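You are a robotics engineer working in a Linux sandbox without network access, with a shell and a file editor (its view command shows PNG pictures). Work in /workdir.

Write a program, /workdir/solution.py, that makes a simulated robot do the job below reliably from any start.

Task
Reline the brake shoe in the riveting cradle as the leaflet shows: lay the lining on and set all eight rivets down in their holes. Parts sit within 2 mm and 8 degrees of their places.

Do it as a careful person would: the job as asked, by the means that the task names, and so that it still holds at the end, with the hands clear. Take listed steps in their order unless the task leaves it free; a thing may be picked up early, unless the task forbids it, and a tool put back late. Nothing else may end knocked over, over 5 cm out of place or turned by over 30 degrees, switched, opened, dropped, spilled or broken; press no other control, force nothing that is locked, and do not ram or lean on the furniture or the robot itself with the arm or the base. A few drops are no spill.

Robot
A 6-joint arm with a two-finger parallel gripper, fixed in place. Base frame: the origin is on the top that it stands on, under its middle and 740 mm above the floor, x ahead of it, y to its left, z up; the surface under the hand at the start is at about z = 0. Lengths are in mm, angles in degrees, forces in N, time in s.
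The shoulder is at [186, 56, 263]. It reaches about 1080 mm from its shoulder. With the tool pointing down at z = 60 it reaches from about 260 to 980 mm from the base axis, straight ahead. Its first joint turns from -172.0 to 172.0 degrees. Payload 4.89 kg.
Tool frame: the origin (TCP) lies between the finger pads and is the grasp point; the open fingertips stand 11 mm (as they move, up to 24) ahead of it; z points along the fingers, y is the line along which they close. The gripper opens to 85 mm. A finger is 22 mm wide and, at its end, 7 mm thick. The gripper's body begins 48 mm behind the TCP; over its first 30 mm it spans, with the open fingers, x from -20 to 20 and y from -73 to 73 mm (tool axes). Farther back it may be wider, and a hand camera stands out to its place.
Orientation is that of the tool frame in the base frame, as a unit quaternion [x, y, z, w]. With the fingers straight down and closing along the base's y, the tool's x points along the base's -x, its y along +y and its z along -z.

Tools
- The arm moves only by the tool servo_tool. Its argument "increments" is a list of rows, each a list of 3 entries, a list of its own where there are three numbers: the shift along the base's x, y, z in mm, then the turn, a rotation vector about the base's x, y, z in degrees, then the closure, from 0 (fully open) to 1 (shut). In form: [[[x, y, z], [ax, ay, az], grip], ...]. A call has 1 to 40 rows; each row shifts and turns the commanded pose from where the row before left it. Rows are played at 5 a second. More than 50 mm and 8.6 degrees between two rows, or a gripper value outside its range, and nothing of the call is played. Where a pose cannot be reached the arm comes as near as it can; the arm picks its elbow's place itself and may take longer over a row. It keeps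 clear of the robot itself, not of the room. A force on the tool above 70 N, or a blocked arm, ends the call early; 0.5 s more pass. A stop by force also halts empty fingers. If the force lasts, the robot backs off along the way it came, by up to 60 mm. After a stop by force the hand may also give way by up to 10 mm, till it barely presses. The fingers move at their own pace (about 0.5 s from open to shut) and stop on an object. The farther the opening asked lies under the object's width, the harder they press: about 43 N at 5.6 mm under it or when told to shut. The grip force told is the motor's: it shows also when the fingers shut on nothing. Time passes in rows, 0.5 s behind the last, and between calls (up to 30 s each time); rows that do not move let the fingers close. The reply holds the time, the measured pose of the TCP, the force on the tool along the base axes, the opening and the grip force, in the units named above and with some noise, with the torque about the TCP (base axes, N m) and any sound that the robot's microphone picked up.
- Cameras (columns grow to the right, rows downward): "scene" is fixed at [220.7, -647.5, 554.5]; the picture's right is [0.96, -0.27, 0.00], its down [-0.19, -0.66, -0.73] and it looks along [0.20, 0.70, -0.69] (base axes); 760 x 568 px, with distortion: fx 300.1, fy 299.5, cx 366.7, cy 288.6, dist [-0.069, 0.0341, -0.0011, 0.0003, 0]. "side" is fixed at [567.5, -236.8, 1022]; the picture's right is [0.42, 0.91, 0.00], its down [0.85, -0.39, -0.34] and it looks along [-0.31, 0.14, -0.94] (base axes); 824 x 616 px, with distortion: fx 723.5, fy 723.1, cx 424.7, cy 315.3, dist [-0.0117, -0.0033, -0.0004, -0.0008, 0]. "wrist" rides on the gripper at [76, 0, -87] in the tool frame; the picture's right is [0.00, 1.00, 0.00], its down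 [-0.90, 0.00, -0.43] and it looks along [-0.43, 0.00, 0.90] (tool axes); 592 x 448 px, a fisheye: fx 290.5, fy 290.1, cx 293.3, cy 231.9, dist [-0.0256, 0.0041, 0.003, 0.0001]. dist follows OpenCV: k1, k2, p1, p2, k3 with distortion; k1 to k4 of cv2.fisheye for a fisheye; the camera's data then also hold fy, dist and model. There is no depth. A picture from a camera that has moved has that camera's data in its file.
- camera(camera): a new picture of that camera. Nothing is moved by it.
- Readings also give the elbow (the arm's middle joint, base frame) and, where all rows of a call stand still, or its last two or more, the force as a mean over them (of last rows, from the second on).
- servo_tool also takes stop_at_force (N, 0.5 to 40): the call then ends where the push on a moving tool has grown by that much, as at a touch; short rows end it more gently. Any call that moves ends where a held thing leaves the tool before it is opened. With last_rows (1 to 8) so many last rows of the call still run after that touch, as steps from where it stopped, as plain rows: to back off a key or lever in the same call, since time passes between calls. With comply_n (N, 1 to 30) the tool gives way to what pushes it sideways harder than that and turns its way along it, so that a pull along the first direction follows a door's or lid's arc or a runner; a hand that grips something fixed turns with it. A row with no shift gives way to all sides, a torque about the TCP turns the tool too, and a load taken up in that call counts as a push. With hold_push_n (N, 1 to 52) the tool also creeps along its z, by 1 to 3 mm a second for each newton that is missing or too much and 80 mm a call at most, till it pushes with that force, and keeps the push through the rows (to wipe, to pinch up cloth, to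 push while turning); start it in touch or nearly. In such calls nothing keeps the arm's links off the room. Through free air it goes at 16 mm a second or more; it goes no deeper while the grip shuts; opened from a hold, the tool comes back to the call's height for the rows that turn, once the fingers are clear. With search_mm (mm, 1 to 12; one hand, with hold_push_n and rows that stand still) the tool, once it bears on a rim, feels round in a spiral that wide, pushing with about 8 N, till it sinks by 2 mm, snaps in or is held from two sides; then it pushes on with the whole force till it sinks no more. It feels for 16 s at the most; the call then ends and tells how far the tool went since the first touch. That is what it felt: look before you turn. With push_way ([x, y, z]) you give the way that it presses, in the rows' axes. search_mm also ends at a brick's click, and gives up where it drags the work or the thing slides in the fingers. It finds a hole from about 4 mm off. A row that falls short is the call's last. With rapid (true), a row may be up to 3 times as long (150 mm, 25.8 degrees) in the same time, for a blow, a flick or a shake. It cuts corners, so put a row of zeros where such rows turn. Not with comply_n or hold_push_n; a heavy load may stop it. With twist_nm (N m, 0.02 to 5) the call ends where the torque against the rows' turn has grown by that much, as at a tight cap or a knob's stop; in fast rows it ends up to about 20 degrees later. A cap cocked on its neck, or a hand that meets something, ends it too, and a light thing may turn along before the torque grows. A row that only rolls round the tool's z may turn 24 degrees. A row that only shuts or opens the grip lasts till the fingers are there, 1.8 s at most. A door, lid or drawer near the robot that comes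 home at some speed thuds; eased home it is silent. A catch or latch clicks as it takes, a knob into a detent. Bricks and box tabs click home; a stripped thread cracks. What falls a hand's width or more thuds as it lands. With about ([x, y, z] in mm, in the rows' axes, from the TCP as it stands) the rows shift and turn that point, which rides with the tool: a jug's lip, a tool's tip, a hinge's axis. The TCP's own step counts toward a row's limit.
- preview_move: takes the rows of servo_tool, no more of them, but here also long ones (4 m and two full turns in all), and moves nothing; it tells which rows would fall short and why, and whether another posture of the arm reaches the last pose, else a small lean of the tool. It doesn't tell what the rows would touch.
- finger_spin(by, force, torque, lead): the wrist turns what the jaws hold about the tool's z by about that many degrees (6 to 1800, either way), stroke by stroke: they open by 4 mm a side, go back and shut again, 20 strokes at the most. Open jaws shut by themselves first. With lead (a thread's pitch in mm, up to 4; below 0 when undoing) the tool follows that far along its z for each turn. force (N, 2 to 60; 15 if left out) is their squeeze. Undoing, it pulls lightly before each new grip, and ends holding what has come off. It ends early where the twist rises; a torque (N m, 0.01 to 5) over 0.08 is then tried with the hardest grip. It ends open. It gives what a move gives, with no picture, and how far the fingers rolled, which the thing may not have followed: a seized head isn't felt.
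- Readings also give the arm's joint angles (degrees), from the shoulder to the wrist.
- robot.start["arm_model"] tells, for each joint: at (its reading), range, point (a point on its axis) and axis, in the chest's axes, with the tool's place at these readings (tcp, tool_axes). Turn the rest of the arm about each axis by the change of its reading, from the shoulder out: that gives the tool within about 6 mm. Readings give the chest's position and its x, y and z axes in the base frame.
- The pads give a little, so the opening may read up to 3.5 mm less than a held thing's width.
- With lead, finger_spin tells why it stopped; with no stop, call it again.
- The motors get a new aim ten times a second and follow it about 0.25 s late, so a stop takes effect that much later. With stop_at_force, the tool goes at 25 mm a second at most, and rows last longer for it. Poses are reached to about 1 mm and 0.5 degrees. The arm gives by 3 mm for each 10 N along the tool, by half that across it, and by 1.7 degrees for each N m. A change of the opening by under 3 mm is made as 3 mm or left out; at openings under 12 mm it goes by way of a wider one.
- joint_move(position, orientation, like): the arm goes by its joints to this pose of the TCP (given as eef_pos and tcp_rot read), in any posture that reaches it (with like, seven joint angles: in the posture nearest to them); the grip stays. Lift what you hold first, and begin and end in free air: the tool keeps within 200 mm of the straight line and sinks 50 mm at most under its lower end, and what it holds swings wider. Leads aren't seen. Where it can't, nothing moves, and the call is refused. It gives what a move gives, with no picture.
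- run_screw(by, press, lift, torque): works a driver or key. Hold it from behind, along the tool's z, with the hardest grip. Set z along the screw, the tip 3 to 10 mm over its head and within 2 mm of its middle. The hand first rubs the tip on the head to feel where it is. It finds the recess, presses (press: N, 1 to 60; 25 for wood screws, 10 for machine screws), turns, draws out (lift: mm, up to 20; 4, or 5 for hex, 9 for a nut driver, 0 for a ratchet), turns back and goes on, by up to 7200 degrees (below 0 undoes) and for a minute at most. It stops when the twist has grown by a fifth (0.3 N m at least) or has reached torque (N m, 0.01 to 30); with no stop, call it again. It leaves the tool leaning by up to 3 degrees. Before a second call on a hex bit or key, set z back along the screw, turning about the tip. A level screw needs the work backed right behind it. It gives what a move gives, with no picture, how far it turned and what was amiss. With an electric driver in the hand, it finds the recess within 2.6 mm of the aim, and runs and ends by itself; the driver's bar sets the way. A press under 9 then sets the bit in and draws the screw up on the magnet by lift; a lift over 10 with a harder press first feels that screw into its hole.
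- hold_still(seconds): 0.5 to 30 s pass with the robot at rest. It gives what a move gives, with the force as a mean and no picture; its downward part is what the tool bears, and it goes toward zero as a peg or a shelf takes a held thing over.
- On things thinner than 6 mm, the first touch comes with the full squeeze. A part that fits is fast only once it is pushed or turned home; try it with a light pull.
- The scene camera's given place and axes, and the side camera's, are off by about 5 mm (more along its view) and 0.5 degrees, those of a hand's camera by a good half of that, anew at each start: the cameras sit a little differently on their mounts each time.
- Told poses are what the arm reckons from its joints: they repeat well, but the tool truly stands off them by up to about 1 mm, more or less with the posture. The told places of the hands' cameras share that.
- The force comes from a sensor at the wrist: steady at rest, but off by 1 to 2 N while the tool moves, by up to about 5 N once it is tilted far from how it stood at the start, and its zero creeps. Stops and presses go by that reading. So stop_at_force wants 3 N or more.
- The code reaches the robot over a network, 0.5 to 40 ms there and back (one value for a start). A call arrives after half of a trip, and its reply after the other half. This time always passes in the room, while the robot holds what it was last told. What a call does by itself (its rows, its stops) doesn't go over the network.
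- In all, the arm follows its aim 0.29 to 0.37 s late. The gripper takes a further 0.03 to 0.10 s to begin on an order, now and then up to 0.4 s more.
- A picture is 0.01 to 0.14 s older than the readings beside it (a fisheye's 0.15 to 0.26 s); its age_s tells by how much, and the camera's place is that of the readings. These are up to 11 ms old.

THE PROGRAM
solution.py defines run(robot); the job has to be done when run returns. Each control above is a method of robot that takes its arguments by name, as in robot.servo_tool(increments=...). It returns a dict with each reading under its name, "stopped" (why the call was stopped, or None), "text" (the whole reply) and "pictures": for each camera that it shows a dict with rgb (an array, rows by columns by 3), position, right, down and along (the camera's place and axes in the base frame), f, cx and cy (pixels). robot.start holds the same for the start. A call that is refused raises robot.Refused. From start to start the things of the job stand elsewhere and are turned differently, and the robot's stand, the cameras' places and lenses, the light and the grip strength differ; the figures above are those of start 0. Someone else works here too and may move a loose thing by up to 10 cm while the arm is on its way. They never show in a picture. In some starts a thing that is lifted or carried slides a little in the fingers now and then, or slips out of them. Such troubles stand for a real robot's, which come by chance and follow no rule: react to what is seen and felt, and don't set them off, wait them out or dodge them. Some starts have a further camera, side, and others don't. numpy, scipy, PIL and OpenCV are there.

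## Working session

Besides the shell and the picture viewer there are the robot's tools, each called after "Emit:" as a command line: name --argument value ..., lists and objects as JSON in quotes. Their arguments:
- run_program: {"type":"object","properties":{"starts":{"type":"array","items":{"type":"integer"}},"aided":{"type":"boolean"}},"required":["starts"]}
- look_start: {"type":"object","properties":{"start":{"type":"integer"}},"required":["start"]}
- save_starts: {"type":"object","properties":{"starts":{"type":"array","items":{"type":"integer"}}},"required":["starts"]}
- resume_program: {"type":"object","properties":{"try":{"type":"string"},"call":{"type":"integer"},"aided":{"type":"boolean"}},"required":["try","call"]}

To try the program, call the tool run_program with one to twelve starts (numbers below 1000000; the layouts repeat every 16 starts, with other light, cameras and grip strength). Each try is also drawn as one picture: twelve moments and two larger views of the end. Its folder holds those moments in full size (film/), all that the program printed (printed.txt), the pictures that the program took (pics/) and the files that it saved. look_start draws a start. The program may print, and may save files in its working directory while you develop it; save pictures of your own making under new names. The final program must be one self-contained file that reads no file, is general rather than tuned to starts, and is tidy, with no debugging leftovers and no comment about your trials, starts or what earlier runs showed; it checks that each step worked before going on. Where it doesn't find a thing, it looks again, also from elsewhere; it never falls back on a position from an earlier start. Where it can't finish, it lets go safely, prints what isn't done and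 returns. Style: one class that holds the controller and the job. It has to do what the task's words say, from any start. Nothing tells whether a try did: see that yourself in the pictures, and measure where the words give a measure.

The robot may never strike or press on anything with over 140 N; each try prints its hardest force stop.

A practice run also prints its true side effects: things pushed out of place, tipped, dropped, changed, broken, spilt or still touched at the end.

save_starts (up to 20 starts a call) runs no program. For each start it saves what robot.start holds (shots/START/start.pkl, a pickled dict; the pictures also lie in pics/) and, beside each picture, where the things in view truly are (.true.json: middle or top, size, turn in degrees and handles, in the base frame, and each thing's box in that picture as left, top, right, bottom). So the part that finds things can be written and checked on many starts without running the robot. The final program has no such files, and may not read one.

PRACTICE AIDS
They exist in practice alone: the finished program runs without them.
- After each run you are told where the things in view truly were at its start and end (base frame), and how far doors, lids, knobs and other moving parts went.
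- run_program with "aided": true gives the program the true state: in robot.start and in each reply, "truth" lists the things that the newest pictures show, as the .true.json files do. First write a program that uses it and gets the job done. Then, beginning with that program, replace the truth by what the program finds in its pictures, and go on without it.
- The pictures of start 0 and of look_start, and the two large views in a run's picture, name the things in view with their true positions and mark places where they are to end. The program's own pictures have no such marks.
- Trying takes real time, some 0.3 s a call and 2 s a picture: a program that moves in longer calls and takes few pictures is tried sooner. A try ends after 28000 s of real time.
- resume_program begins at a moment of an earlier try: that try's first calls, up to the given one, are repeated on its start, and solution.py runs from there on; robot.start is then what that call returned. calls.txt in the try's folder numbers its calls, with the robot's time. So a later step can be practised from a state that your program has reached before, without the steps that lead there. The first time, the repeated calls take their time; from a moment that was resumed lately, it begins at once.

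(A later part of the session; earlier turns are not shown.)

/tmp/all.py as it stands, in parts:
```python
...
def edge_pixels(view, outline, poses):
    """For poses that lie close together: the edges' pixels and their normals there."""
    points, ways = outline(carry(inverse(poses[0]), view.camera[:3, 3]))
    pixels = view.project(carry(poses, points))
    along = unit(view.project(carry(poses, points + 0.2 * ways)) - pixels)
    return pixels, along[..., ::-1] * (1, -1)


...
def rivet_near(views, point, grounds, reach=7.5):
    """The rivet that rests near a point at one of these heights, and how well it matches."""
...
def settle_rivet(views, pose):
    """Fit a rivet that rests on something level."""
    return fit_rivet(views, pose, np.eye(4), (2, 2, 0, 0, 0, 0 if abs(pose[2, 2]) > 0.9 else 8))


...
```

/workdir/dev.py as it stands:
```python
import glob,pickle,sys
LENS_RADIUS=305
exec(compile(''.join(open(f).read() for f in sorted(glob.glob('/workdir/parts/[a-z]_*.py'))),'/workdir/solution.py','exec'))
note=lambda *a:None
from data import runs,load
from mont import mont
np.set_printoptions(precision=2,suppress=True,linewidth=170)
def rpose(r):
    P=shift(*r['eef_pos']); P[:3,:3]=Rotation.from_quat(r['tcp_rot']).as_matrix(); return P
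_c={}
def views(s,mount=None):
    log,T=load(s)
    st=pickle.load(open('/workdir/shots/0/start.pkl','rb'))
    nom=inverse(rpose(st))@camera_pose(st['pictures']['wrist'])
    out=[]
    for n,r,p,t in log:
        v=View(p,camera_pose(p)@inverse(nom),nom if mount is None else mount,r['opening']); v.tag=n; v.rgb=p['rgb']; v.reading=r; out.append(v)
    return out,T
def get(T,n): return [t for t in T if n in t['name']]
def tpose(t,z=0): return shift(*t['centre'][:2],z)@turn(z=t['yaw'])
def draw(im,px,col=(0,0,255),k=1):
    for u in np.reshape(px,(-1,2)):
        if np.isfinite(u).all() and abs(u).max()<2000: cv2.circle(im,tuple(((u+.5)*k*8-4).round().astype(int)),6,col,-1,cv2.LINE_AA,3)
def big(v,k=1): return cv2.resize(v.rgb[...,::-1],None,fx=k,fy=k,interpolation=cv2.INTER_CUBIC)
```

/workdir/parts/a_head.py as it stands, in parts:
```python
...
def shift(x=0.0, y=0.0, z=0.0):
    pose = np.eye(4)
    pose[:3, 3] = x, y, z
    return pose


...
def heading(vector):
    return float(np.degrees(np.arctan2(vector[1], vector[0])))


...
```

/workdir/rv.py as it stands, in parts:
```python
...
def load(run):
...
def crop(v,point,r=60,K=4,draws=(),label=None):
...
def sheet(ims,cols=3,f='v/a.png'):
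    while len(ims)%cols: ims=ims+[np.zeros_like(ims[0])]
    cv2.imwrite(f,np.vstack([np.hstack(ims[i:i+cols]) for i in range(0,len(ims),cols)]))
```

View /workdir/v/a.png

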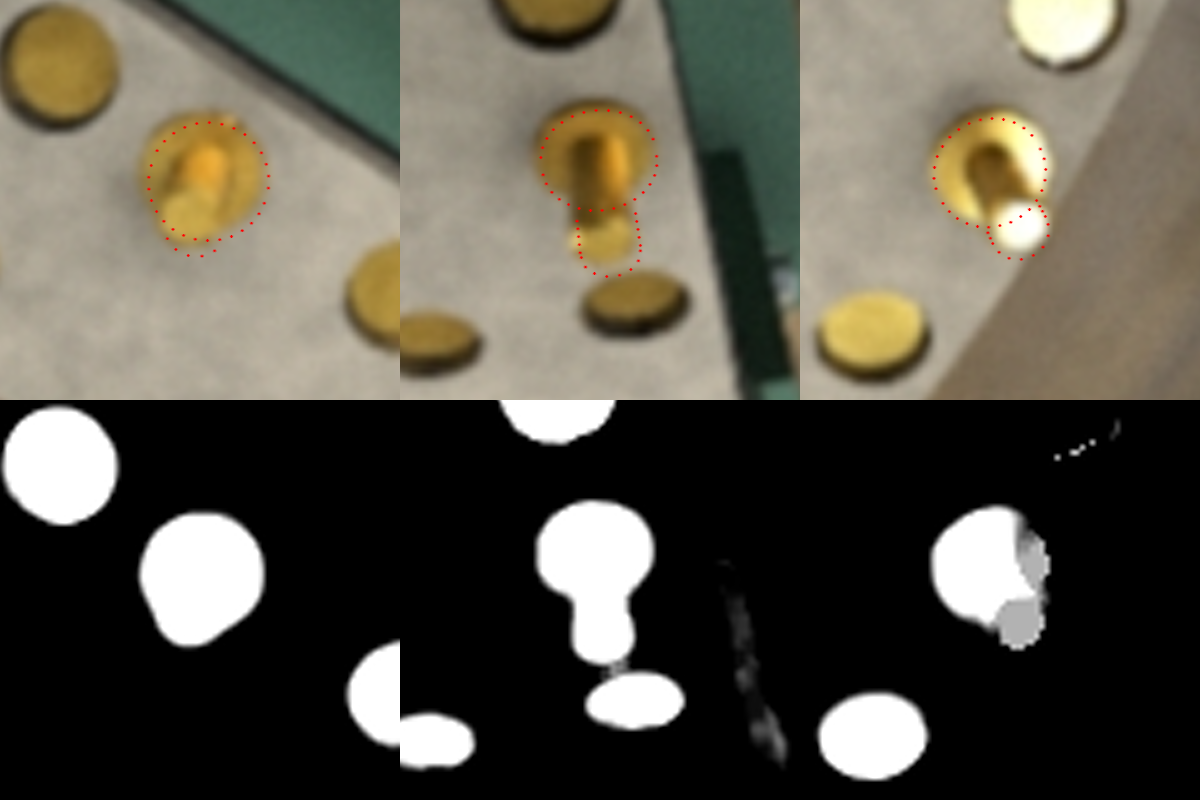

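```bash
cd /workdir && grep " c197 " runs/025_start11/notes.txt | cut -c1-200; grep "^c199" runs/025_start11/replies.txt | cut -c1-200; cat > t9.py <<'E'
from rv import *
V,st=load('025_start11'); v=V[40]
T=[t for t in v.truth if t['name'].endswith('rivet') and abs(t['centre'][0]-435)<20 and t['centre'][1]>90]; print(T[0])
P=shift(441.5,111.5,8.4)
R=rivet_near([V[34],V[35],V[36]],np.array([436,110,8.]),[0.]); print(R[0][:3,3],heading(R[0][:3,2]),R[1])
S=settle_rivet([v],R[0]); print(S[:3,3],heading(S[:3,2]))
sheet([crop(v,(436,110,8),40,5,[(edge_pixels(v,rivet_outline,S[None])[0][0],(0,0,255))])]+[crop(w,(436,110,8),40,5,[(edge_pixels(w,rivet_outline,R[0][None])[0][0],(0,0,255))]) for w in (V[34],V[35])])
E
python3 t9.py
```

```text
298s c197 #40 pick [442.0 110.9 8.4] match 0.65 [1.7 0.1 0.0] [0.0 0.0 -6.1] cost 10.67 lean 0.00 hold 77.50 [-4.3 30.2 110.7 -39.1 -90.0 28.9] True 27.00
c199 servo_tool 6 [0.4 -0.1 -16.5] {'stop_at_force': 8} | time_s: 301.6 ; eef_pos: [430.6, 108.1, 28.7] ; tcp_rot: [0.942, -0.336, 0.0, 0.001] ; force: [-0.4, -0.3, 0.0] ; moment: [0.04, -0.08, 0.05] 
{'name': 'brass rivet', 'centre': [438.0, 103.0, 6.0], 'size': [16.0, 16.0, 21.0], 'yaw': -23.0, 'tilt': 77, 'foot_top_z': [-7.0, 19.0]}
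[442.44 110.92   8.4 ] 56.658629451723215 0.6742019549861926
[443.91 112.03   8.4 ] 55.99214044681054
```

View /workdir/v/a.png

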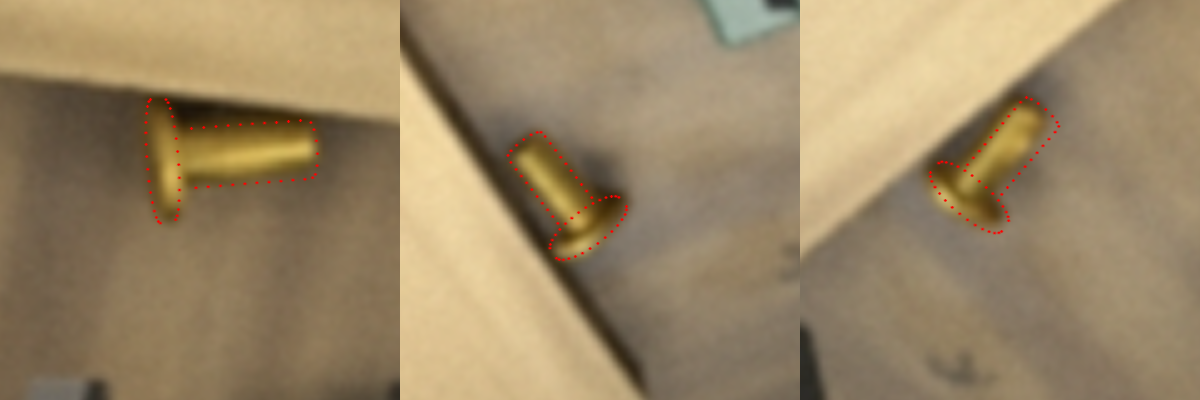

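```bash
cd /workdir && ls && wc -l parts/*.py && cat parts/a_head.py
```

```text
__pycache__
build.sh
data.py
debug_tail.py
dev.py
ed.py
exp
fake.py
fit0.py
geo.py
kin.py
lib.py
mont.py
mounts.pkl
mounts2.pkl
parts
parts_v1
parts_v2
parts_v3
parts_v4
parts_v5
pics
prev.pkl
rep.sh
runs
rv.py
shots
solution.py
start0
summ.py
t1.py
t10.py
t11.py
t2.py
t3.py
t4.py
t5.py
t6.py
t7.py
t8.py
t9.py
t_bundle.py
t_close.py
t_dims.py
t_locate.py
t_prof.py
t_riv.py
t_seat.py
v
x0.npy
zoom.py
  249 parts/a_head.py
   97 parts/b_view.py
  171 parts/c_fit.py
  175 parts/d_models.py
  194 parts/e_rivets.py
   80 parts/f_grips.py
  215 parts/m_motion.py
  181 parts/n_look.py
  417 parts/o_job.py
 1779 total
"""Reline a brake shoe: lay the lining on the shoe, then set the four inner and four outer rivets.

Lengths are in mm, angles in degrees, forces in N. A pose is a 4 x 4 matrix in the base frame.
The frames of the cradle and the lining have x along the arch and their origin at its crown;
a rivet's frame has its origin on top of the head and z pointing away from the shank.
"""
from contextlib import suppress
from copy import copy
from dataclasses import dataclass
from functools import cache, partial
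from itertools import cycle, pairwise, product

import cv2
import numpy as np
from scipy import ndimage
from scipy.optimize import least_squares
from scipy.spatial.transform import Rotation

# The parts.
SHOE_RADIUS, SHOE_CROWN, SHOE_HALF_WIDTH, SHOE_BORE = 165.0, 98.0, 29.0, 4.3
LINING_RADIUS, LINING_THICK, LINING_HALF_WIDTH, LINING_HALF_ARC = 176.0, 11.0, 28.0, 32.3
LINING_RISE, COUNTERBORE = 40.0, 8.4
HOLES = [(angle, side) for angle in (-9.0, 9.0, -27.1, 27.1) for side in (-15.8, 15.8)]
HEAD_RADIUS, HEAD_THICK, SHANK_RADIUS, RIVET_LENGTH = 8.0, 3.0, 4.0, 21.0
LYING_TILT, LYING_HEIGHT, SEAT_DEPTH = 77.5, 8.4, 4.4
BOARD_TOP, RIVET_BOARD_HALF, LINING_BOARD_HALF = 12.0, (100.0, 100.0), (110.0, 100.0)
BUSH_RADIUS, BUSH_TOP = 13.0, 20.0
BUSHES = [(x, y) for x in (-69, -23, 23, 69) for y in (-41, 5)]
CRADLE_BASE = (125.0, 55.0, 15.0)
CHEEK, END_STOP = ((72.0, 108.0), (29.0, 39.0), 85.5), ((94.5, 108.0), 81.0)
LEAFLET_HALF, LEAFLET_LEAN = (210.0, 153.0), 30.0

# The robot.
FULL_OPENING, PAD_HALF_WIDTH = 85.0, 11.0
SHOULDER = np.array([60.0, 0.0, 263.0])
UPPER_ARM, FOREARM, ARM_OFFSET, WRIST_LINK, HAND_LENGTH = 425.0, 392.0, 134.0, 100.0, 242.0
JOINT_LOW = np.array([-165.0, -90.0, 10.0, -60.0, -165.0, -170.0])
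JOINT_HIGH = np.array([165.0, 105.0, 158.0, 225.0, 165.0, 170.0])
WRIST_FLIP = np.array([[-8.0, 128.0, 120.0, 90.0], [8.0, 120.0, -52.0, -90.0]])
POST = np.array([-88.0, -170.0])
WRIST_RADIUS, UNKNOWN_HEIGHT = 72.0, 280.0
UP = np.array([0.0, 0.0, 1.0])

# The pictures.
LENS_RADIUS, EDGE_SLOPE = 305.0, 6.0
CLEAR_RIVET, LEAST_RIVET = 0.75, 0.35
BEST_SIGHT = np.array([-0.2, 0.0, 0.98])

# The handling.
LINING_OPENING, PICK_OPENING, RELEASE_OPENING, SET_DEPTH = 74.0, 25.0, 22.0, 16.0
CARRY_HEIGHT = 36.0
LINING_WIDTHS, RIVET_WIDTHS = (52.0, 59.0), (2.0, 24.0)
LINING_PLAY = (4.0, 4.0, 3.0, 2.5, 2.0, 2.0)
PECKS = 1.7 * np.array([(0, 0), (1, 0), (-1, 0), (0, 1), (0, -1), (1, 1), (-1, -1), (1, -1), (-1, 1)])


class Trouble(Exception):
    """A step could not be done."""


# ---------------------------------------------------------------- geometry

def shift(x=0.0, y=0.0, z=0.0):
    pose = np.eye(4)
    pose[:3, 3] = x, y, z
    return pose


def turn(x=0.0, y=0.0, z=0.0):
    """The pose that turns by this rotation vector."""
    pose = np.eye(4)
    pose[:3, :3] = cv2.Rodrigues(np.radians([x, y, z]))[0]
    return pose


def nudge(six):
    return shift(*six[:3]) @ turn(*six[3:6])


def inverse(pose):
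    return np.linalg.inv(pose)


def carry(pose, points):
    """Points of a frame (or of several frames) in the frame's parent."""
    points = np.asarray(points, float)
    if pose.ndim == 2:
        return points @ pose[:3, :3].T + pose[:3, 3]
    return points @ pose[:, :3, :3].swapaxes(1, 2) + pose[:, None, :3, 3]


def unit(vectors):
    return vectors / (np.linalg.norm(vectors, axis=-1, keepdims=True) + 1e-12)


def heading(vector):
    return float(np.degrees(np.arctan2(vector[1], vector[0])))


def wrap(angle, period=360.0):
    return (angle + period / 2) % period - period / 2


def difference(start, end):
    """The shift and the rotation vector, in the parent's axes, from one pose to another."""
    spin = Rotation.from_matrix(end[:3, :3] @ start[:3, :3].T).as_rotvec(degrees=True)
    return end[:3, 3] - start[:3, 3], spin


def between(start, end, step=10.0, step_angle=4.0):
    """Poses on the straight way from start to end, without start."""
    move, spin = difference(start, end)
    count = int(max(1, np.ceil(np.linalg.norm(move) / step),
                    np.ceil(np.linalg.norm(spin) / step_angle)))
    part = np.arange(1, count + 1)[:, None] / count
    poses = np.tile(start, (count, 1, 1))
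    poses[:, :3, :3] = Rotation.from_rotvec(part * spin, degrees=True).as_matrix() @ start[:3, :3]
    poses[:, :3, 3] += part * move
    return poses


def hand_pose(point, yaw, lean=0.0):
    """Fingers down; the camera stands out towards -x at yaw 0, and a lean raises it."""
    return shift(*point) @ turn(z=yaw) @ turn(y=180.0 + lean)


def on_arch(radius, angle, side=0.0):
    """The frame on an arch's surface at this angle from its crown, z pointing outward."""
    return shift(z=-radius) @ turn(y=angle) @ shift(y=side, z=radius)


def solid(pose, half, rounding=0.0):
    """An obstacle: a box, its upright edges pushed out and rounded by so much."""
    return inverse(pose), np.array(half, float), rounding


def solid_distance(points, obstacle):
    to_local, half, rounding = obstacle
    over = np.abs(carry(to_local, points)) - half
    flat = (np.hypot(np.maximum(over[..., 0], 0), np.maximum(over[..., 1], 0))
            + np.minimum(over[..., :2].max(-1), 0) - rounding)
    return (np.hypot(np.maximum(flat, 0), np.maximum(over[..., 2], 0))
            + np.minimum(np.maximum(flat, over[..., 2]), 0))


# ---------------------------------------------------------------- the arm's build

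def fingertip(opening):
    """How far the fingertips stand ahead of the TCP."""
    return float(np.sqrt(57.5 ** 2 - (opening / 2 - 5.6) ** 2) - 33.0)


def hand_spheres(opening):
    """Fingers, links, body and camera as spheres (x, y, z, radius) in the tool frame."""
    gap, tip = opening / 2, fingertip(opening)
    half = [(x, y, z, 0) for x in (-11, 0, 11) for y in (gap, gap + 7.5) for z in (tip, tip - 10)]
    half += [(x, gap + 13, tip - back, 1) for x in (-9, 9) for back in (13, 25, 37)]
    links = ((gap + 8, tip - 45), (gap + 26, tip - 51), (gap / 2 + 42, tip / 2 - 60),
             (58, -68), (50, -85))
    half += [(x, y, z, 10) for x in (-10, 10) for y, z in links]
    half += [(-46, 12, z, 11) for z in (-89, -112)]
    middle = [(0, 0, -70, 24), (52, 0, -105, 14), (83, 0, -100, 32), (0, 0, -242, 55)]
    middle += [(0, 0, z, 43) for z in (-95, -125, -160, -200)]
    return np.array(half + [(x, -y, z, r) for x, y, z, r in half] + middle, float)


def arm_axes(first_joint):
    """The direction in which the arm reaches out, and its shoulder's axis."""
    cos, sin = np.cos(first_joint), np.sin(first_joint)
    return np.stack([cos, sin, 0 * cos], -1), np.stack([-sin, cos, 0 * cos], -1)


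def joints_of(poses, flipped):
    """Joint angles for these tool poses; a flipped wrist lets the hand come nearer the robot."""
    side = -1 if flipped else 1
    along = poses[:, :3, 2]
    wrist = poses[:, :3, 3] - HAND_LENGTH * along - SHOULDER
    reach = np.maximum(np.hypot(wrist[:, 0], wrist[:, 1]), ARM_OFFSET)
    first = np.arctan2(wrist[:, 1], wrist[:, 0]) - np.arcsin(ARM_OFFSET / reach)
    outward, axis = arm_axes(first)
    link = side * unit(np.cross(along, axis))
    end = wrist - WRIST_LINK * link
    out, height = (end * outward).sum(1), end[:, 2]
    elbow = np.arccos(np.clip((out ** 2 + height ** 2 - UPPER_ARM ** 2 - FOREARM ** 2)
                              / (2 * UPPER_ARM * FOREARM), -1, 1))
    second = np.arctan2(out, height) - np.arctan2(FOREARM * np.sin(elbow),
                                                  UPPER_ARM + FOREARM * np.cos(elbow))
    fourth = second + elbow + np.arctan2(link[:, 2], (link * outward).sum(1))
    fourth = (fourth + np.pi / 2) % (2 * np.pi) - np.pi / 2
    fifth = side * np.arccos(np.clip((along * axis).sum(1), -1, 1))
    sixth = np.arctan2((poses[:, :3, 1] * link).sum(1), -(poses[:, :3, 0] * link).sum(1))
    return np.degrees(np.stack([first, second, elbow, fourth, fifth, sixth], 1))


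def arm_of(joints):
    """Tool poses, and the places of the elbow and wrist housings, for these joint angles."""
    first, second, elbow, fourth, fifth, sixth = np.radians(joints).T[..., None]
    outward, axis = arm_axes(first[:, 0])
    knee = SHOULDER + UPPER_ARM * (np.sin(second) * outward + np.cos(second) * UP)
    end = knee + FOREARM * (np.sin(second + elbow) * outward + np.cos(second + elbow) * UP)
    pitch = fourth - second - elbow
    link = np.cos(pitch) * outward + np.sin(pitch) * UP
    along = np.cos(fifth) * axis + np.sin(fifth) * np.cross(axis, link)
    across = np.cross(link, along)
    poses = np.tile(np.eye(4), (len(joints), 1, 1))
    poses[:, :3, 0] = np.sin(sixth) * across - np.cos(sixth) * link
    poses[:, :3, 1] = np.cos(sixth) * across + np.sin(sixth) * link
    poses[:, :3, 2] = along
    poses[:, :3, 3] = end + ARM_OFFSET * axis + WRIST_LINK * link + HAND_LENGTH * along
    elbows = np.stack([knee + offset * axis for offset in (0, 70, 140)], 1)
    wrists = np.stack([end + offset * axis for offset in (0, 67, 134)], 1)
    return poses, elbows, wrists, axis


def body_room(joints, spheres):
    """For each posture, the room (in mm, roughly) left to the joints' ends and the robot's body."""
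    poses, elbows, _, axis = arm_of(joints)
    points = carry(poses, spheres[:, :3])
    offset = points - SHOULDER
    along = (offset * axis[:, None]).sum(-1)
    radial = np.linalg.norm(offset - along[..., None] * axis[:, None], axis=-1)
    housing = np.hypot(np.maximum(along - 205, 0), np.maximum(radial - 62, 0)) - 27
    column = np.hypot(offset[..., 0], offset[..., 1]) - 88
    plate = solid_distance(points, solid(shift(10, -40, 85), (140, 170, 15))) - 5
    bulk = np.where(spheres[:, 3] > 20, spheres[:, 3] - 12, spheres[:, 3])
    hand = np.minimum(np.minimum(housing, column) - bulk, plate - spheres[:, 3]).min(1)
    post = np.linalg.norm(elbows[..., :2] - POST, axis=-1).min(1) - 110
    ends = 5 * np.minimum(joints - JOINT_LOW, JOINT_HIGH - joints).min(1)
    return np.minimum(np.minimum(hand, post), ends)


def sweep(start, end, fineness=1):
    """Postures on the joints' straight way from start to end, none too far for a row."""
    steps = [difference(*pair) for pair in pairwise(arm_of(np.linspace(start, end, 11))[0])]
    need = max(max(np.linalg.norm(move) / 38, np.linalg.norm(spin) / 7.2) for move, spin in steps)
    return np.linspace(start, end, int(10 * need * fineness) + 2)[1:]


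def perches(joints):
    """A posture itself, and postures above it through which the arm can leave or approach it."""
    pose, flipped = arm_of(joints[None])[0][0], joints[4] < 0
    way = unit(pose[:2, 3] - SHOULDER[:2])
    raised = [shift(*out * way, up) @ pose for up, out in ((45, 0), (90, 0), (90, 30))]
    upright = [hand_pose((*(SHOULDER[:2] + reach * way), height), 0.0) for height, reach in (
        (110, 330), (170, 300), (210, 330), (260, 330), (200, 380), (330, 350), (380, 420))]
    postures = joints_of(np.array(raised + upright), flipped)
    postures[len(raised):, 5] = joints[5]
    reared = [joints - (0, angle, 0, 0, 0, 0) for angle in (10, 20)]
    return [tuple(posture) for posture in (joints, *postures, *reared)]
```

```bash
cd /workdir && cat parts/o_job.py
```

```text
    # ------------------------------------------------------------ handling

    def take(self, grasp, part, widths, run_up, way):
        """Go down round a part, shut the fingers on it and lift it this way."""
        self.line(grasp @ shift(z=-run_up))
        self.line(self.lag() @ grasp, 4, stop_at_force=8)
        if np.linalg.norm(difference(self.pose(), grasp)[0]) > 3:
            raise Trouble("the fingers met something on the way to a part")
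        opening, width = self.opening, self.grip(0.0)
        if not widths[0] < width < widths[1]:
            self.grip(opening)
            raise Trouble("the part is not between the fingers")
        self.held = Held(inverse(grasp) @ part, width)
        self.line(shift(*way * 35) @ self.aim, 8)

    def present(self, plan):
        """Bring the held part before a place; the plan gives the ways there and their costs.

        Gives the hand's goal and, if a rivet was made out in the fingers, the view of it.
        """
        for _ in range(3):
            ways, costs = plan()
            goal = ways[self.travel(ways, costs)][1]
            if not self.held.is_rivet():
                break
            view = self.look()
            seen, match = held_rivet(view, self.held.pose)
            move, spin = difference(self.held.pose, seen)
            note("held", match, move, spin, "cost", self.cost, "lean", lean_of(goal), self.joints())
            note_truth(view, self.held.pose, seen)
            if match < 0.25:
                break
            better, self.held.pose = goal @ self.held.pose @ inverse(seen), seen
            if (np.linalg.norm(move) < 1.5 and np.linalg.norm(spin) < 6
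                    and self.room(better[None], hand_spheres(RELEASE_OPENING))[0] > -3):
                return better, view
        return goal, None

    def resting_ways(self):
        """Ways to put the held part where the lining lay at first, a rivet as upright as may be."""
        places, costs = [self.depot, self.depot @ turn(z=180)], 0.0
        if self.held.is_rivet():
            rests = ((RIVET_LENGTH, 0, 0), (LYING_HEIGHT + 1, LYING_TILT, 25), (8.5, 120, 40),
                     (1, 180, 60))
            places, costs = zip(*[
                (self.depot @ shift(along, 0, height - LINING_RISE) @ turn(z=yaw) @ turn(y=tilt)
                 @ turn(z=spin), cost) for along in (0, 45, -45) for height, tilt, cost in rests
                for yaw in range(0, 360 if tilt % 180 else 1, 30) for spin in range(0, 360, 20)])
        goals = np.array(places) @ inverse(self.held.pose)
        free = (self.room(goals, hand_spheres(self.held.width + 12)) > 0) & (lean_of(goals) < 65)
        return np.stack([shift(z=40) @ goals, goals], 1), np.where(free, costs, np.inf)

    def put_aside(self):
        """Put the held part down in the open, to be taken anew."""
        goal = self.present(self.resting_ways)[0]
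        note("aside", goal[:3, 3], lean_of(goal), (goal @ self.held.pose)[2, 2])
        self.line(shift(z=12) @ goal)
        self.line(self.lag() @ shift(z=-1) @ goal, 2, stop_at_force=5)
        self.doubts.append(carry(goal, self.held.pose[:3, 3]))
        self.let_go(self.held.width + 12, -goal[:3, 2])

    # ------------------------------------------------------------ the lining

    def fit_lining(self, views, guess, spans):
        """The lining's pose near a guess, or None if the views don't show it there."""
        sights = [(view, lining_outline()) for view in views]
        lining, support = fit(sights, best_nudge(sights, guess, spans, 2.0), (3, 3, 3, 2, 3, 3))
        note("lining", support, lining[:3, 3])
        return lining if support > 0.5 else None

    def find_lining(self, views=()):
        """Find the lining in these views or, failing that, in new ones from above."""
        for places in ((), ((270, 0), (0, -40), (-130, 30), (-270, -20)),
                       ((-400, -90), (-220, 40), (-100, -90), (20, 40), (150, -90))):
            views = self.look_down(places, 330) if places else views
            lining, support = loose_lining(views, self.cradle) if views else (None, 0.0)
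            note("find", support, lining[:3, 3] if support else 0)
            if support > 0.55:
                self.lining = lining
                return
        raise Trouble("the lining is not found")

    def bed(self):
        return self.cradle @ shift(z=LINING_THICK)

    def laying_way(self, held, start):
        """The hand's poses that carry the lining along the cradle's axis, from abreast of a place."""
        along = np.clip(carry(inverse(self.cradle), start[:3, 3])[0], -230, 230)
        return [self.bed() @ shift(part * along, 0, CARRY_HEIGHT) @ inverse(held)
                for part in (1, 0.5, 0)]

    def pick_lining(self):
        """Take the lining by its crown, after a last look from above it."""
        lining, self.opening = self.lining, LINING_OPENING
        lining = lining @ turn(z=180 * (lining[:3, 0] @ self.cradle[:3, 0] < 0))
        kinds = list(product((0, 8, -8, 20, -20), (0, 6, -6), (0, 180)))
        holds = np.array([lining_hold(*kind) for kind in kinds])
        grasps = lining @ inverse(holds)
        costs = (self.effort(np.array([self.laying_way(held, lining) for held in holds]))
                 + np.abs(kinds) @ (0.1, 1, 0) + self.crowding(grasps, LINING_OPENING) / 4)
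        choice = self.travel(np.stack([grasps @ shift(z=-75), grasps], 1), costs)
        note("take", kinds[choice], self.cost)
        lining, self.lining = self.fit_lining([self.look()], lining, (6, 6, 6, 0, 0, 2)), None
        if lining is None:
            raise Trouble("the lining is no longer where it was")
        self.depot = lining if self.depot is None else self.depot
        self.take(lining @ inverse(holds[choice]), lining, LINING_WIDTHS, 30, UP)

    def lay_lining(self):
        """Lower the lining between the cradle's guides till the shoe bears it."""
        spins = turn(z=0), turn(z=180)
        ways = [self.laying_way(self.held.pose @ spin, self.aim) for spin in spins]
        choice = self.travel(ways)
        self.held.pose = self.held.pose @ spins[choice]
        self.line(ways[choice][-1], 35)
        view = self.look()
        lining = self.fit_lining([view], view.hand @ self.held.pose, (14, 0, 8, 0, 14, 0))
        if lining is None:
            self.put_aside()
            raise Trouble("the lining is not made out in the hand")
        note("in hand", *difference(self.held.pose, inverse(view.hand) @ lining))
        self.held.pose = inverse(view.hand) @ lining
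        goal = self.bed() @ inverse(self.held.pose)
        self.line(shift(z=20) @ goal, 6)
        self.line(self.lag() @ shift(z=-1.5) @ goal, 2.5, stop_at_force=6)
        for searches_left in (2, 1, 0):
            note("push", 2 - searches_left, "left", self.pose()[2, 3] - goal[2, 3])
            if self.pose()[2, 3] - goal[2, 3] < 2:
                return self.let_go(LINING_OPENING, UP)
            if searches_left:
                self.feel_round()
        self.line(shift(z=25) @ self.aim, 8)
        raise Trouble("the lining does not go down between its guides")

    def check_lining(self):
        """Make sure that the lining lies on the shoe, between the guides; give the views."""
        self.opening, self.lining_laid = FULL_OPENING, False
        views = [self.look_at(self.cradle[:3, 3], [carry(self.cradle, (along, 40, 190))])
                 for along in (-50, 50)]
        seen = [self.fit_lining([view], self.bed(), (6, 6, 8, 0, 0, 2)) for view in views]
        offsets = [np.r_[difference(np.eye(4), inverse(self.bed()) @ lining)]
                   for lining in seen if lining is not None]
        note("lining off", *offsets)
        if not offsets or (np.abs(np.mean(offsets, 0)) > LINING_PLAY).any():
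            raise Trouble("the lining does not lie on the shoe")
        self.lining, self.lining_laid = self.bed() @ nudge(np.mean(offsets, 0)), True
        return views

    def place_lining(self):
        if not self.held:
            self.doubts = []
            if self.lining is None:
                self.find_lining()
            self.pick_lining()
        self.lay_lining()
        self.check_lining()

    # ------------------------------------------------------------ the rivets

    def hole(self, index):
        return self.lining @ on_arch(LINING_RADIUS, *HOLES[index])

    def lining_in(self, view):
        """Where a view shows the laid lining, which has a little play in its guides."""
        lining, support = fit([(view, lining_outline())], self.lining, (1, 1, 1, 0.2, 0.2, 0.2))
        return lining if support > 0.4 else self.lining

    def hole_state(self, index, views):
        """What most of the views that can tell show in a hole; None if none can."""
        place = on_arch(LINING_RADIUS, *HOLES[index])
        shown = [hole_shows(view, self.lining_in(view) @ place) for view in views]
        return max(("seated", "other", "empty"), key=shown.count) if any(shown) else None

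    def setting_ways(self, index, held=None):
        """For each turn about a hole: the hand's poses before and in it, and what depth costs."""
        hole, held = self.hole(index), self.held.pose if held is None else held
        depths = np.arange(SET_DEPTH + 2, 12.4, -0.25)
        goals = np.array([[hole @ turn(z=spin) @ shift(z=RIVET_LENGTH - depth) @ inverse(held)
                           for depth in depths] for spin in range(0, 360, 15)])
        free = self.room(goals, hand_spheres(RELEASE_OPENING)) > 0.3
        deepest = free.argmax(1)
        goals = goals[np.arange(len(goals)), deepest]
        ways = np.stack([shift(*hole[:3, 2] * (SET_DEPTH + 12)) @ goals, goals], 1)
        short = np.maximum(SET_DEPTH - depths[deepest], 0)
        return ways, np.where(free.any(1), 5 * short + short ** 2, np.inf)

    def crowding(self, grasps, opening):
        """What it costs that the open hand comes close to things on its way to these grasps."""
        passing = np.stack([grasps, grasps @ shift(z=-12), grasps @ shift(z=-30)], 1)
        room = self.room(passing, hand_spheres(opening)).min(1)
        return np.where(room > 0.5, np.maximum(7 - room, 0) ** 2 / 3, np.inf)

    def head_grips(self, rivet, index):
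        """Grasps of a rivet's head, their openings, and their costs with its setting counted in."""
        tilt = np.degrees(np.arccos(np.clip(rivet[2, 2], -1, 1)))
        level = shift(*rivet[:3, 3]) @ turn(z=heading(rivet[:3, 2])) @ turn(y=tilt)
        grasps, costs = [], []
        for held in rivet_holds(tilt):
            turned = np.array([level @ turn(z=spin) @ inverse(held) for spin in range(0, 360, 10)])
            picking = np.where(lean_of(turned) < 45, self.crowding(turned, PICK_OPENING), np.inf)
            setting = np.zeros(2)
            if np.isfinite(picking).any():
                ways, depth_costs = self.setting_ways(index, held)
                setting = (self.effort(ways) + depth_costs).min(1)
                setting = np.minimum(setting, min(setting.min() + 10, 40 + held[2, 2] * 10))
            grasps += list(turned)
            costs.append(picking + setting[:, None])
        return np.array(grasps), np.full(len(grasps), PICK_OPENING), np.hstack(costs)

    def any_grips(self, rivet):
        """The best grasps that at least serve to move a rivet, their openings and their costs."""
        grasps, openings, costs = pinches(rivet)
        tips = np.array([(x, y, fingertip(16), 0) for x in (-11, 11) for y in (-10, 10)])
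        costs[self.room(grasps, tips) < -2] = np.inf
        for opening in np.unique(openings):
            these = (openings == opening) & np.isfinite(costs)
            costs[these] += self.crowding(grasps[these], opening)
        these = np.isfinite(costs)
        grasps, openings, costs = grasps[these], openings[these], costs[these]
        best = np.argsort(costs + self.effort(grasps[:, None] @ shift(z=-25)).min(0))[:400]
        return grasps[best], openings[best], costs[best]

    def choose_rivet(self, index):
        """The rivet to take next. One on the cradle is in the way; one that lies suits an outer hole."""
        def trouble(rivet):
            place, upright = rivet.pose[:3, 3], rivet.pose[2, 2]
            blocking = np.linalg.norm(place - self.hole(index)[:3, 3]) < 25
            return (rivet.misses + max(0.65 - rivet.score, 0) * 5 + (upright < -0.7)
                    + (upright < 0.7) * (1.5 if index < 4 else -0.2) - 4 * (place[2] > 50)
                    - 20 * blocking + np.linalg.norm(place[:2] - self.aim[:2, 3]) / 5000)

        while not self.rivets or not (rivet := min(self.rivets, key=trouble)).sure:
            if self.rivets:
                self.search_near(rivet.pose[:3, 3])
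                self.rivets = [other for other in self.rivets if other is not rivet]
            elif self.surveys < 7:
                self.survey_rivets()
            else:
                raise Trouble("no further rivet is found")
        return rivet

    def pick_rivet(self, rivet, index):
        """Take a rivet by its head, for this hole; where that can't be, move it into the open."""
        self.rivets.remove(rivet)
        grasps, openings, costs = self.head_grips(rivet.pose, index)
        awkward = rivet.misses > 1 or not np.isfinite(costs).any()
        if awkward:
            grasps, openings, costs = self.any_grips(rivet.pose)
        self.rivets.append(rivet)
        self.opening, rivet.misses, rivet.sure = PICK_OPENING, rivet.misses + 1, False
        if not len(grasps):
            raise Trouble("a rivet lies where the fingers cannot take it")
        choice = self.travel(np.stack([grasps @ shift(z=-55), grasps], 1), costs)
        view = self.look()
        pose = settle_rivet([view], rivet.pose)
        match, moved = rivet_match([view], pose[None], "shine")[0], difference(rivet.pose, pose)
        note("pick", rivet.pose[:3, 3], "match", match, *moved, "cost", self.cost, "lean", lean_of(grasps[choice]),
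             "hold", lean_of(inverse(grasps[choice]) @ rivet.pose), self.joints(), awkward, openings[choice])
        self.doubts.append(pose[:3, 3])
        if match < 0.3 or np.linalg.norm(moved[0]) > 4:
            raise Trouble("a rivet is not as it was seen")
        grasp, self.opening = pose @ inverse(rivet.pose) @ grasps[choice], openings[choice]
        self.take(grasp, pose, RIVET_WIDTHS, 16, pose[:3, 2] if pose[2, 2] > 0.5 else -grasp[:3, 2])
        self.doubts.pop()
        self.rivets.remove(rivet)
        if awkward or abs(self.held.width - 2 * HEAD_RADIUS) > 2:
            self.held.tries = 0

    def set_rivet(self, index):
        """Put the held rivet's shank into a hole as far as the fingers allow; let it drop home."""
        self.held.tries -= 1
        goal, view = self.present(partial(self.setting_ways, index))
        if view is None:
            raise Trouble("the rivet is not made out in the hand")
        correction = self.lining_in(view) @ inverse(self.lining)
        hole, goal = correction @ self.hole(index), correction @ goal
        axis, side = hole[:3, 2], goal[:3, 1]
        depth = -carry(inverse(hole) @ goal @ self.held.pose, (0, 0, -RIVET_LENGTH))[2]
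        note("set", index, "depth", depth, "lining", hole[:3, 3] - self.hole(index)[:3, 3])
        self.line(shift(*axis * (depth - 2)) @ goal, 6)
        lag = self.lag()
        for count, offset in enumerate(PECKS @ [np.cross(side, axis), side]):
            aim = lag @ shift(*offset) @ goal
            if count:
                height = (self.aim[:3, 3] - aim[:3, 3]) @ axis + 3
                self.play([shift(*axis * 3) @ self.aim, shift(*axis * height) @ aim])
            self.line(aim, 2.5, stop_at_force=10)
            note("push", count, "left", (self.pose()[:3, 3] - goal[:3, 3]) @ axis)
            if (self.pose()[:3, 3] - goal[:3, 3]) @ axis < 1.8 + 0.2 * count:
                return self.let_go(RELEASE_OPENING, axis)
        self.line(shift(*axis * depth) @ self.aim, 8)
        self.doubts.append(hole[:3, 3])
        raise Trouble("a rivet does not go into its hole")

    def press_rivet(self, index):
        """Press a rivet that sticks in its hole down with the shut fingertips; stir it if cocked."""
        hole, self.opening = self.hole(index), 0.0
        goals = np.array([hole @ shift(z=fingertip(0) + 0.5) @ turn(z=spin) @ turn(y=180)
                          for spin in range(0, 360, 15)])
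        ways = np.stack([goals @ shift(z=-25), goals], 1)
        free = self.room(goals, hand_spheres(0)) > 0
        above, goal = ways[self.travel(ways, np.where(free, 0.0, np.inf))]
        for _ in range(3):
            self.line(goal, 2.5, stop_at_force=10)
            note("press", index, "left", (self.pose()[:3, 3] - goal[:3, 3]) @ hole[:3, 2])
            if (self.pose()[:3, 3] - goal[:3, 3]) @ hole[:3, 2] < 2:
                break
            self.play([self.aim @ shift(*point) for point in (*ring(3.5, 1.2, 12), (0, 0, 1.2))])
        self.opening = RELEASE_OPENING
        self.line(above @ shift(z=-8), 8)

    def inspect_hole(self, index):
        """What a close, slanting look shows in a hole."""
        hole, eye = self.hole(index), carry(self.aim, self.mount[:3, 3])
        eyes = [carry(hole @ turn(z=spin) @ turn(y=28), (0, 0, 185)) for spin in range(0, 360, 45)]
        eyes.sort(key=lambda place: np.linalg.norm(place - eye))
        self.opening = 50.0
        state = self.hole_state(index, [self.look_at(hole[:3, 3], eyes[1:])])
        note("seat again", index, state, hole_shows.last)
        return state

    def check_rivet(self, index, views):
        """Make sure that a rivet's head is down on its seat; press it down if it sticks."""
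        state = self.hole_state(index, views)
        note("seat", index, state, getattr(hole_shows, "last", 0))
        self.seated[index] = False
        self.doubts.append(self.hole(index)[:3, 3])
        if state != "seated":
            state = self.inspect_hole(index) or self.inspect_hole(index)
        if state == "other":
            self.press_rivet(index)
            state = self.hole_state(index, [self.look()])
            state = state if state == "seated" else self.inspect_hole(index)
        if state != "seated":
            raise Trouble("a rivet is not down in its hole")
        self.seated[index] = True
        self.doubts.pop()

    def place_rivet(self, index):
        if not self.held:
            while self.doubts:
                self.search_near(self.doubts.pop())
            if self.seated[index]:
                return
            self.pick_rivet(self.choose_rivet(index), index)
        if not self.held.tries:
            self.put_aside()
            raise Trouble("a rivet had to be put down again")
        self.set_rivet(index)
        self.check_rivet(index, [self.look()])

    # ------------------------------------------------------------ the whole job

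    def get_bearings(self):
        """Find the cradle, the camera's place on the hand, the other things and the lining."""
        self.line(shift(z=max(385 - self.aim[2, 3], 0)) @ self.aim, 40)
        views = self.find_cradle()
        views += self.look_down(((270, -20), (0, -20), (-250, -20)), 400, (60, 35, 20))
        self.calibrate(views)
        self.fit_cradle(best_views(views, self.cradle[:3, 3], 3), 12)
        self.map_bench(views)
        self.opening = FULL_OPENING
        self.find_lining(views)
        self.fit_cradle(self.look_down([(0, -20)], 290), 3)

    def place_rivets(self):
        """Set the rivets that are lacking, the inner ones first, and look the whole over."""
        for index in range(len(HOLES)):
            self.persist(partial(self.place_rivet, index), 16)
        views = self.check_lining()
        for index in range(len(HOLES)):
            self.check_rivet(index, views)

    def persist(self, step, tries):
        """Do a step; after trouble, draw the hand back and try again."""
        for left in range(tries - 1, -1, -1):
            try:
                return step()
            except Trouble:
                self.mishaps.append(self.attempt)
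                with suppress(Trouble):
                    self.opening = self.opening if self.held else max(self.opening, RELEASE_OPENING)
                    if self.room(self.aim[None], self.bulk())[0] < 15:
                        self.line(self.aim @ shift(z=-30), 8)
                if not left:
                    raise

    def clear_off(self):
        """Put down whatever is held, and take the hand away from the work."""
        with suppress(Trouble):
            if self.held:
                self.put_aside()
        with suppress(Trouble):
            if self.held:
                self.line(shift(z=-self.aim[2, 3]) @ self.aim, 5, stop_at_force=5)
                self.let_go(FULL_OPENING, UP)
        with suppress(Trouble):
            if self.room(self.aim[None], self.bulk())[0] < 60 and self.leaflet is not None:
                self.look_down([(0, -20)], 330)

    def run(self):
        try:
            self.persist(self.get_bearings, 3)
            self.persist(self.place_lining, 8)
            self.persist(self.place_rivets, 2)
        except Trouble as trouble:
            print(f"Stopped: {trouble}.")
        self.clear_off()
        if not self.lining_laid:
            print("Not done: the lining is not on the shoe.")
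        if not all(self.seated):
            print(f"Not done: {self.seated.count(False)} of the eight rivets are not set.")


def run(robot):
    Reliner(robot).run()
```

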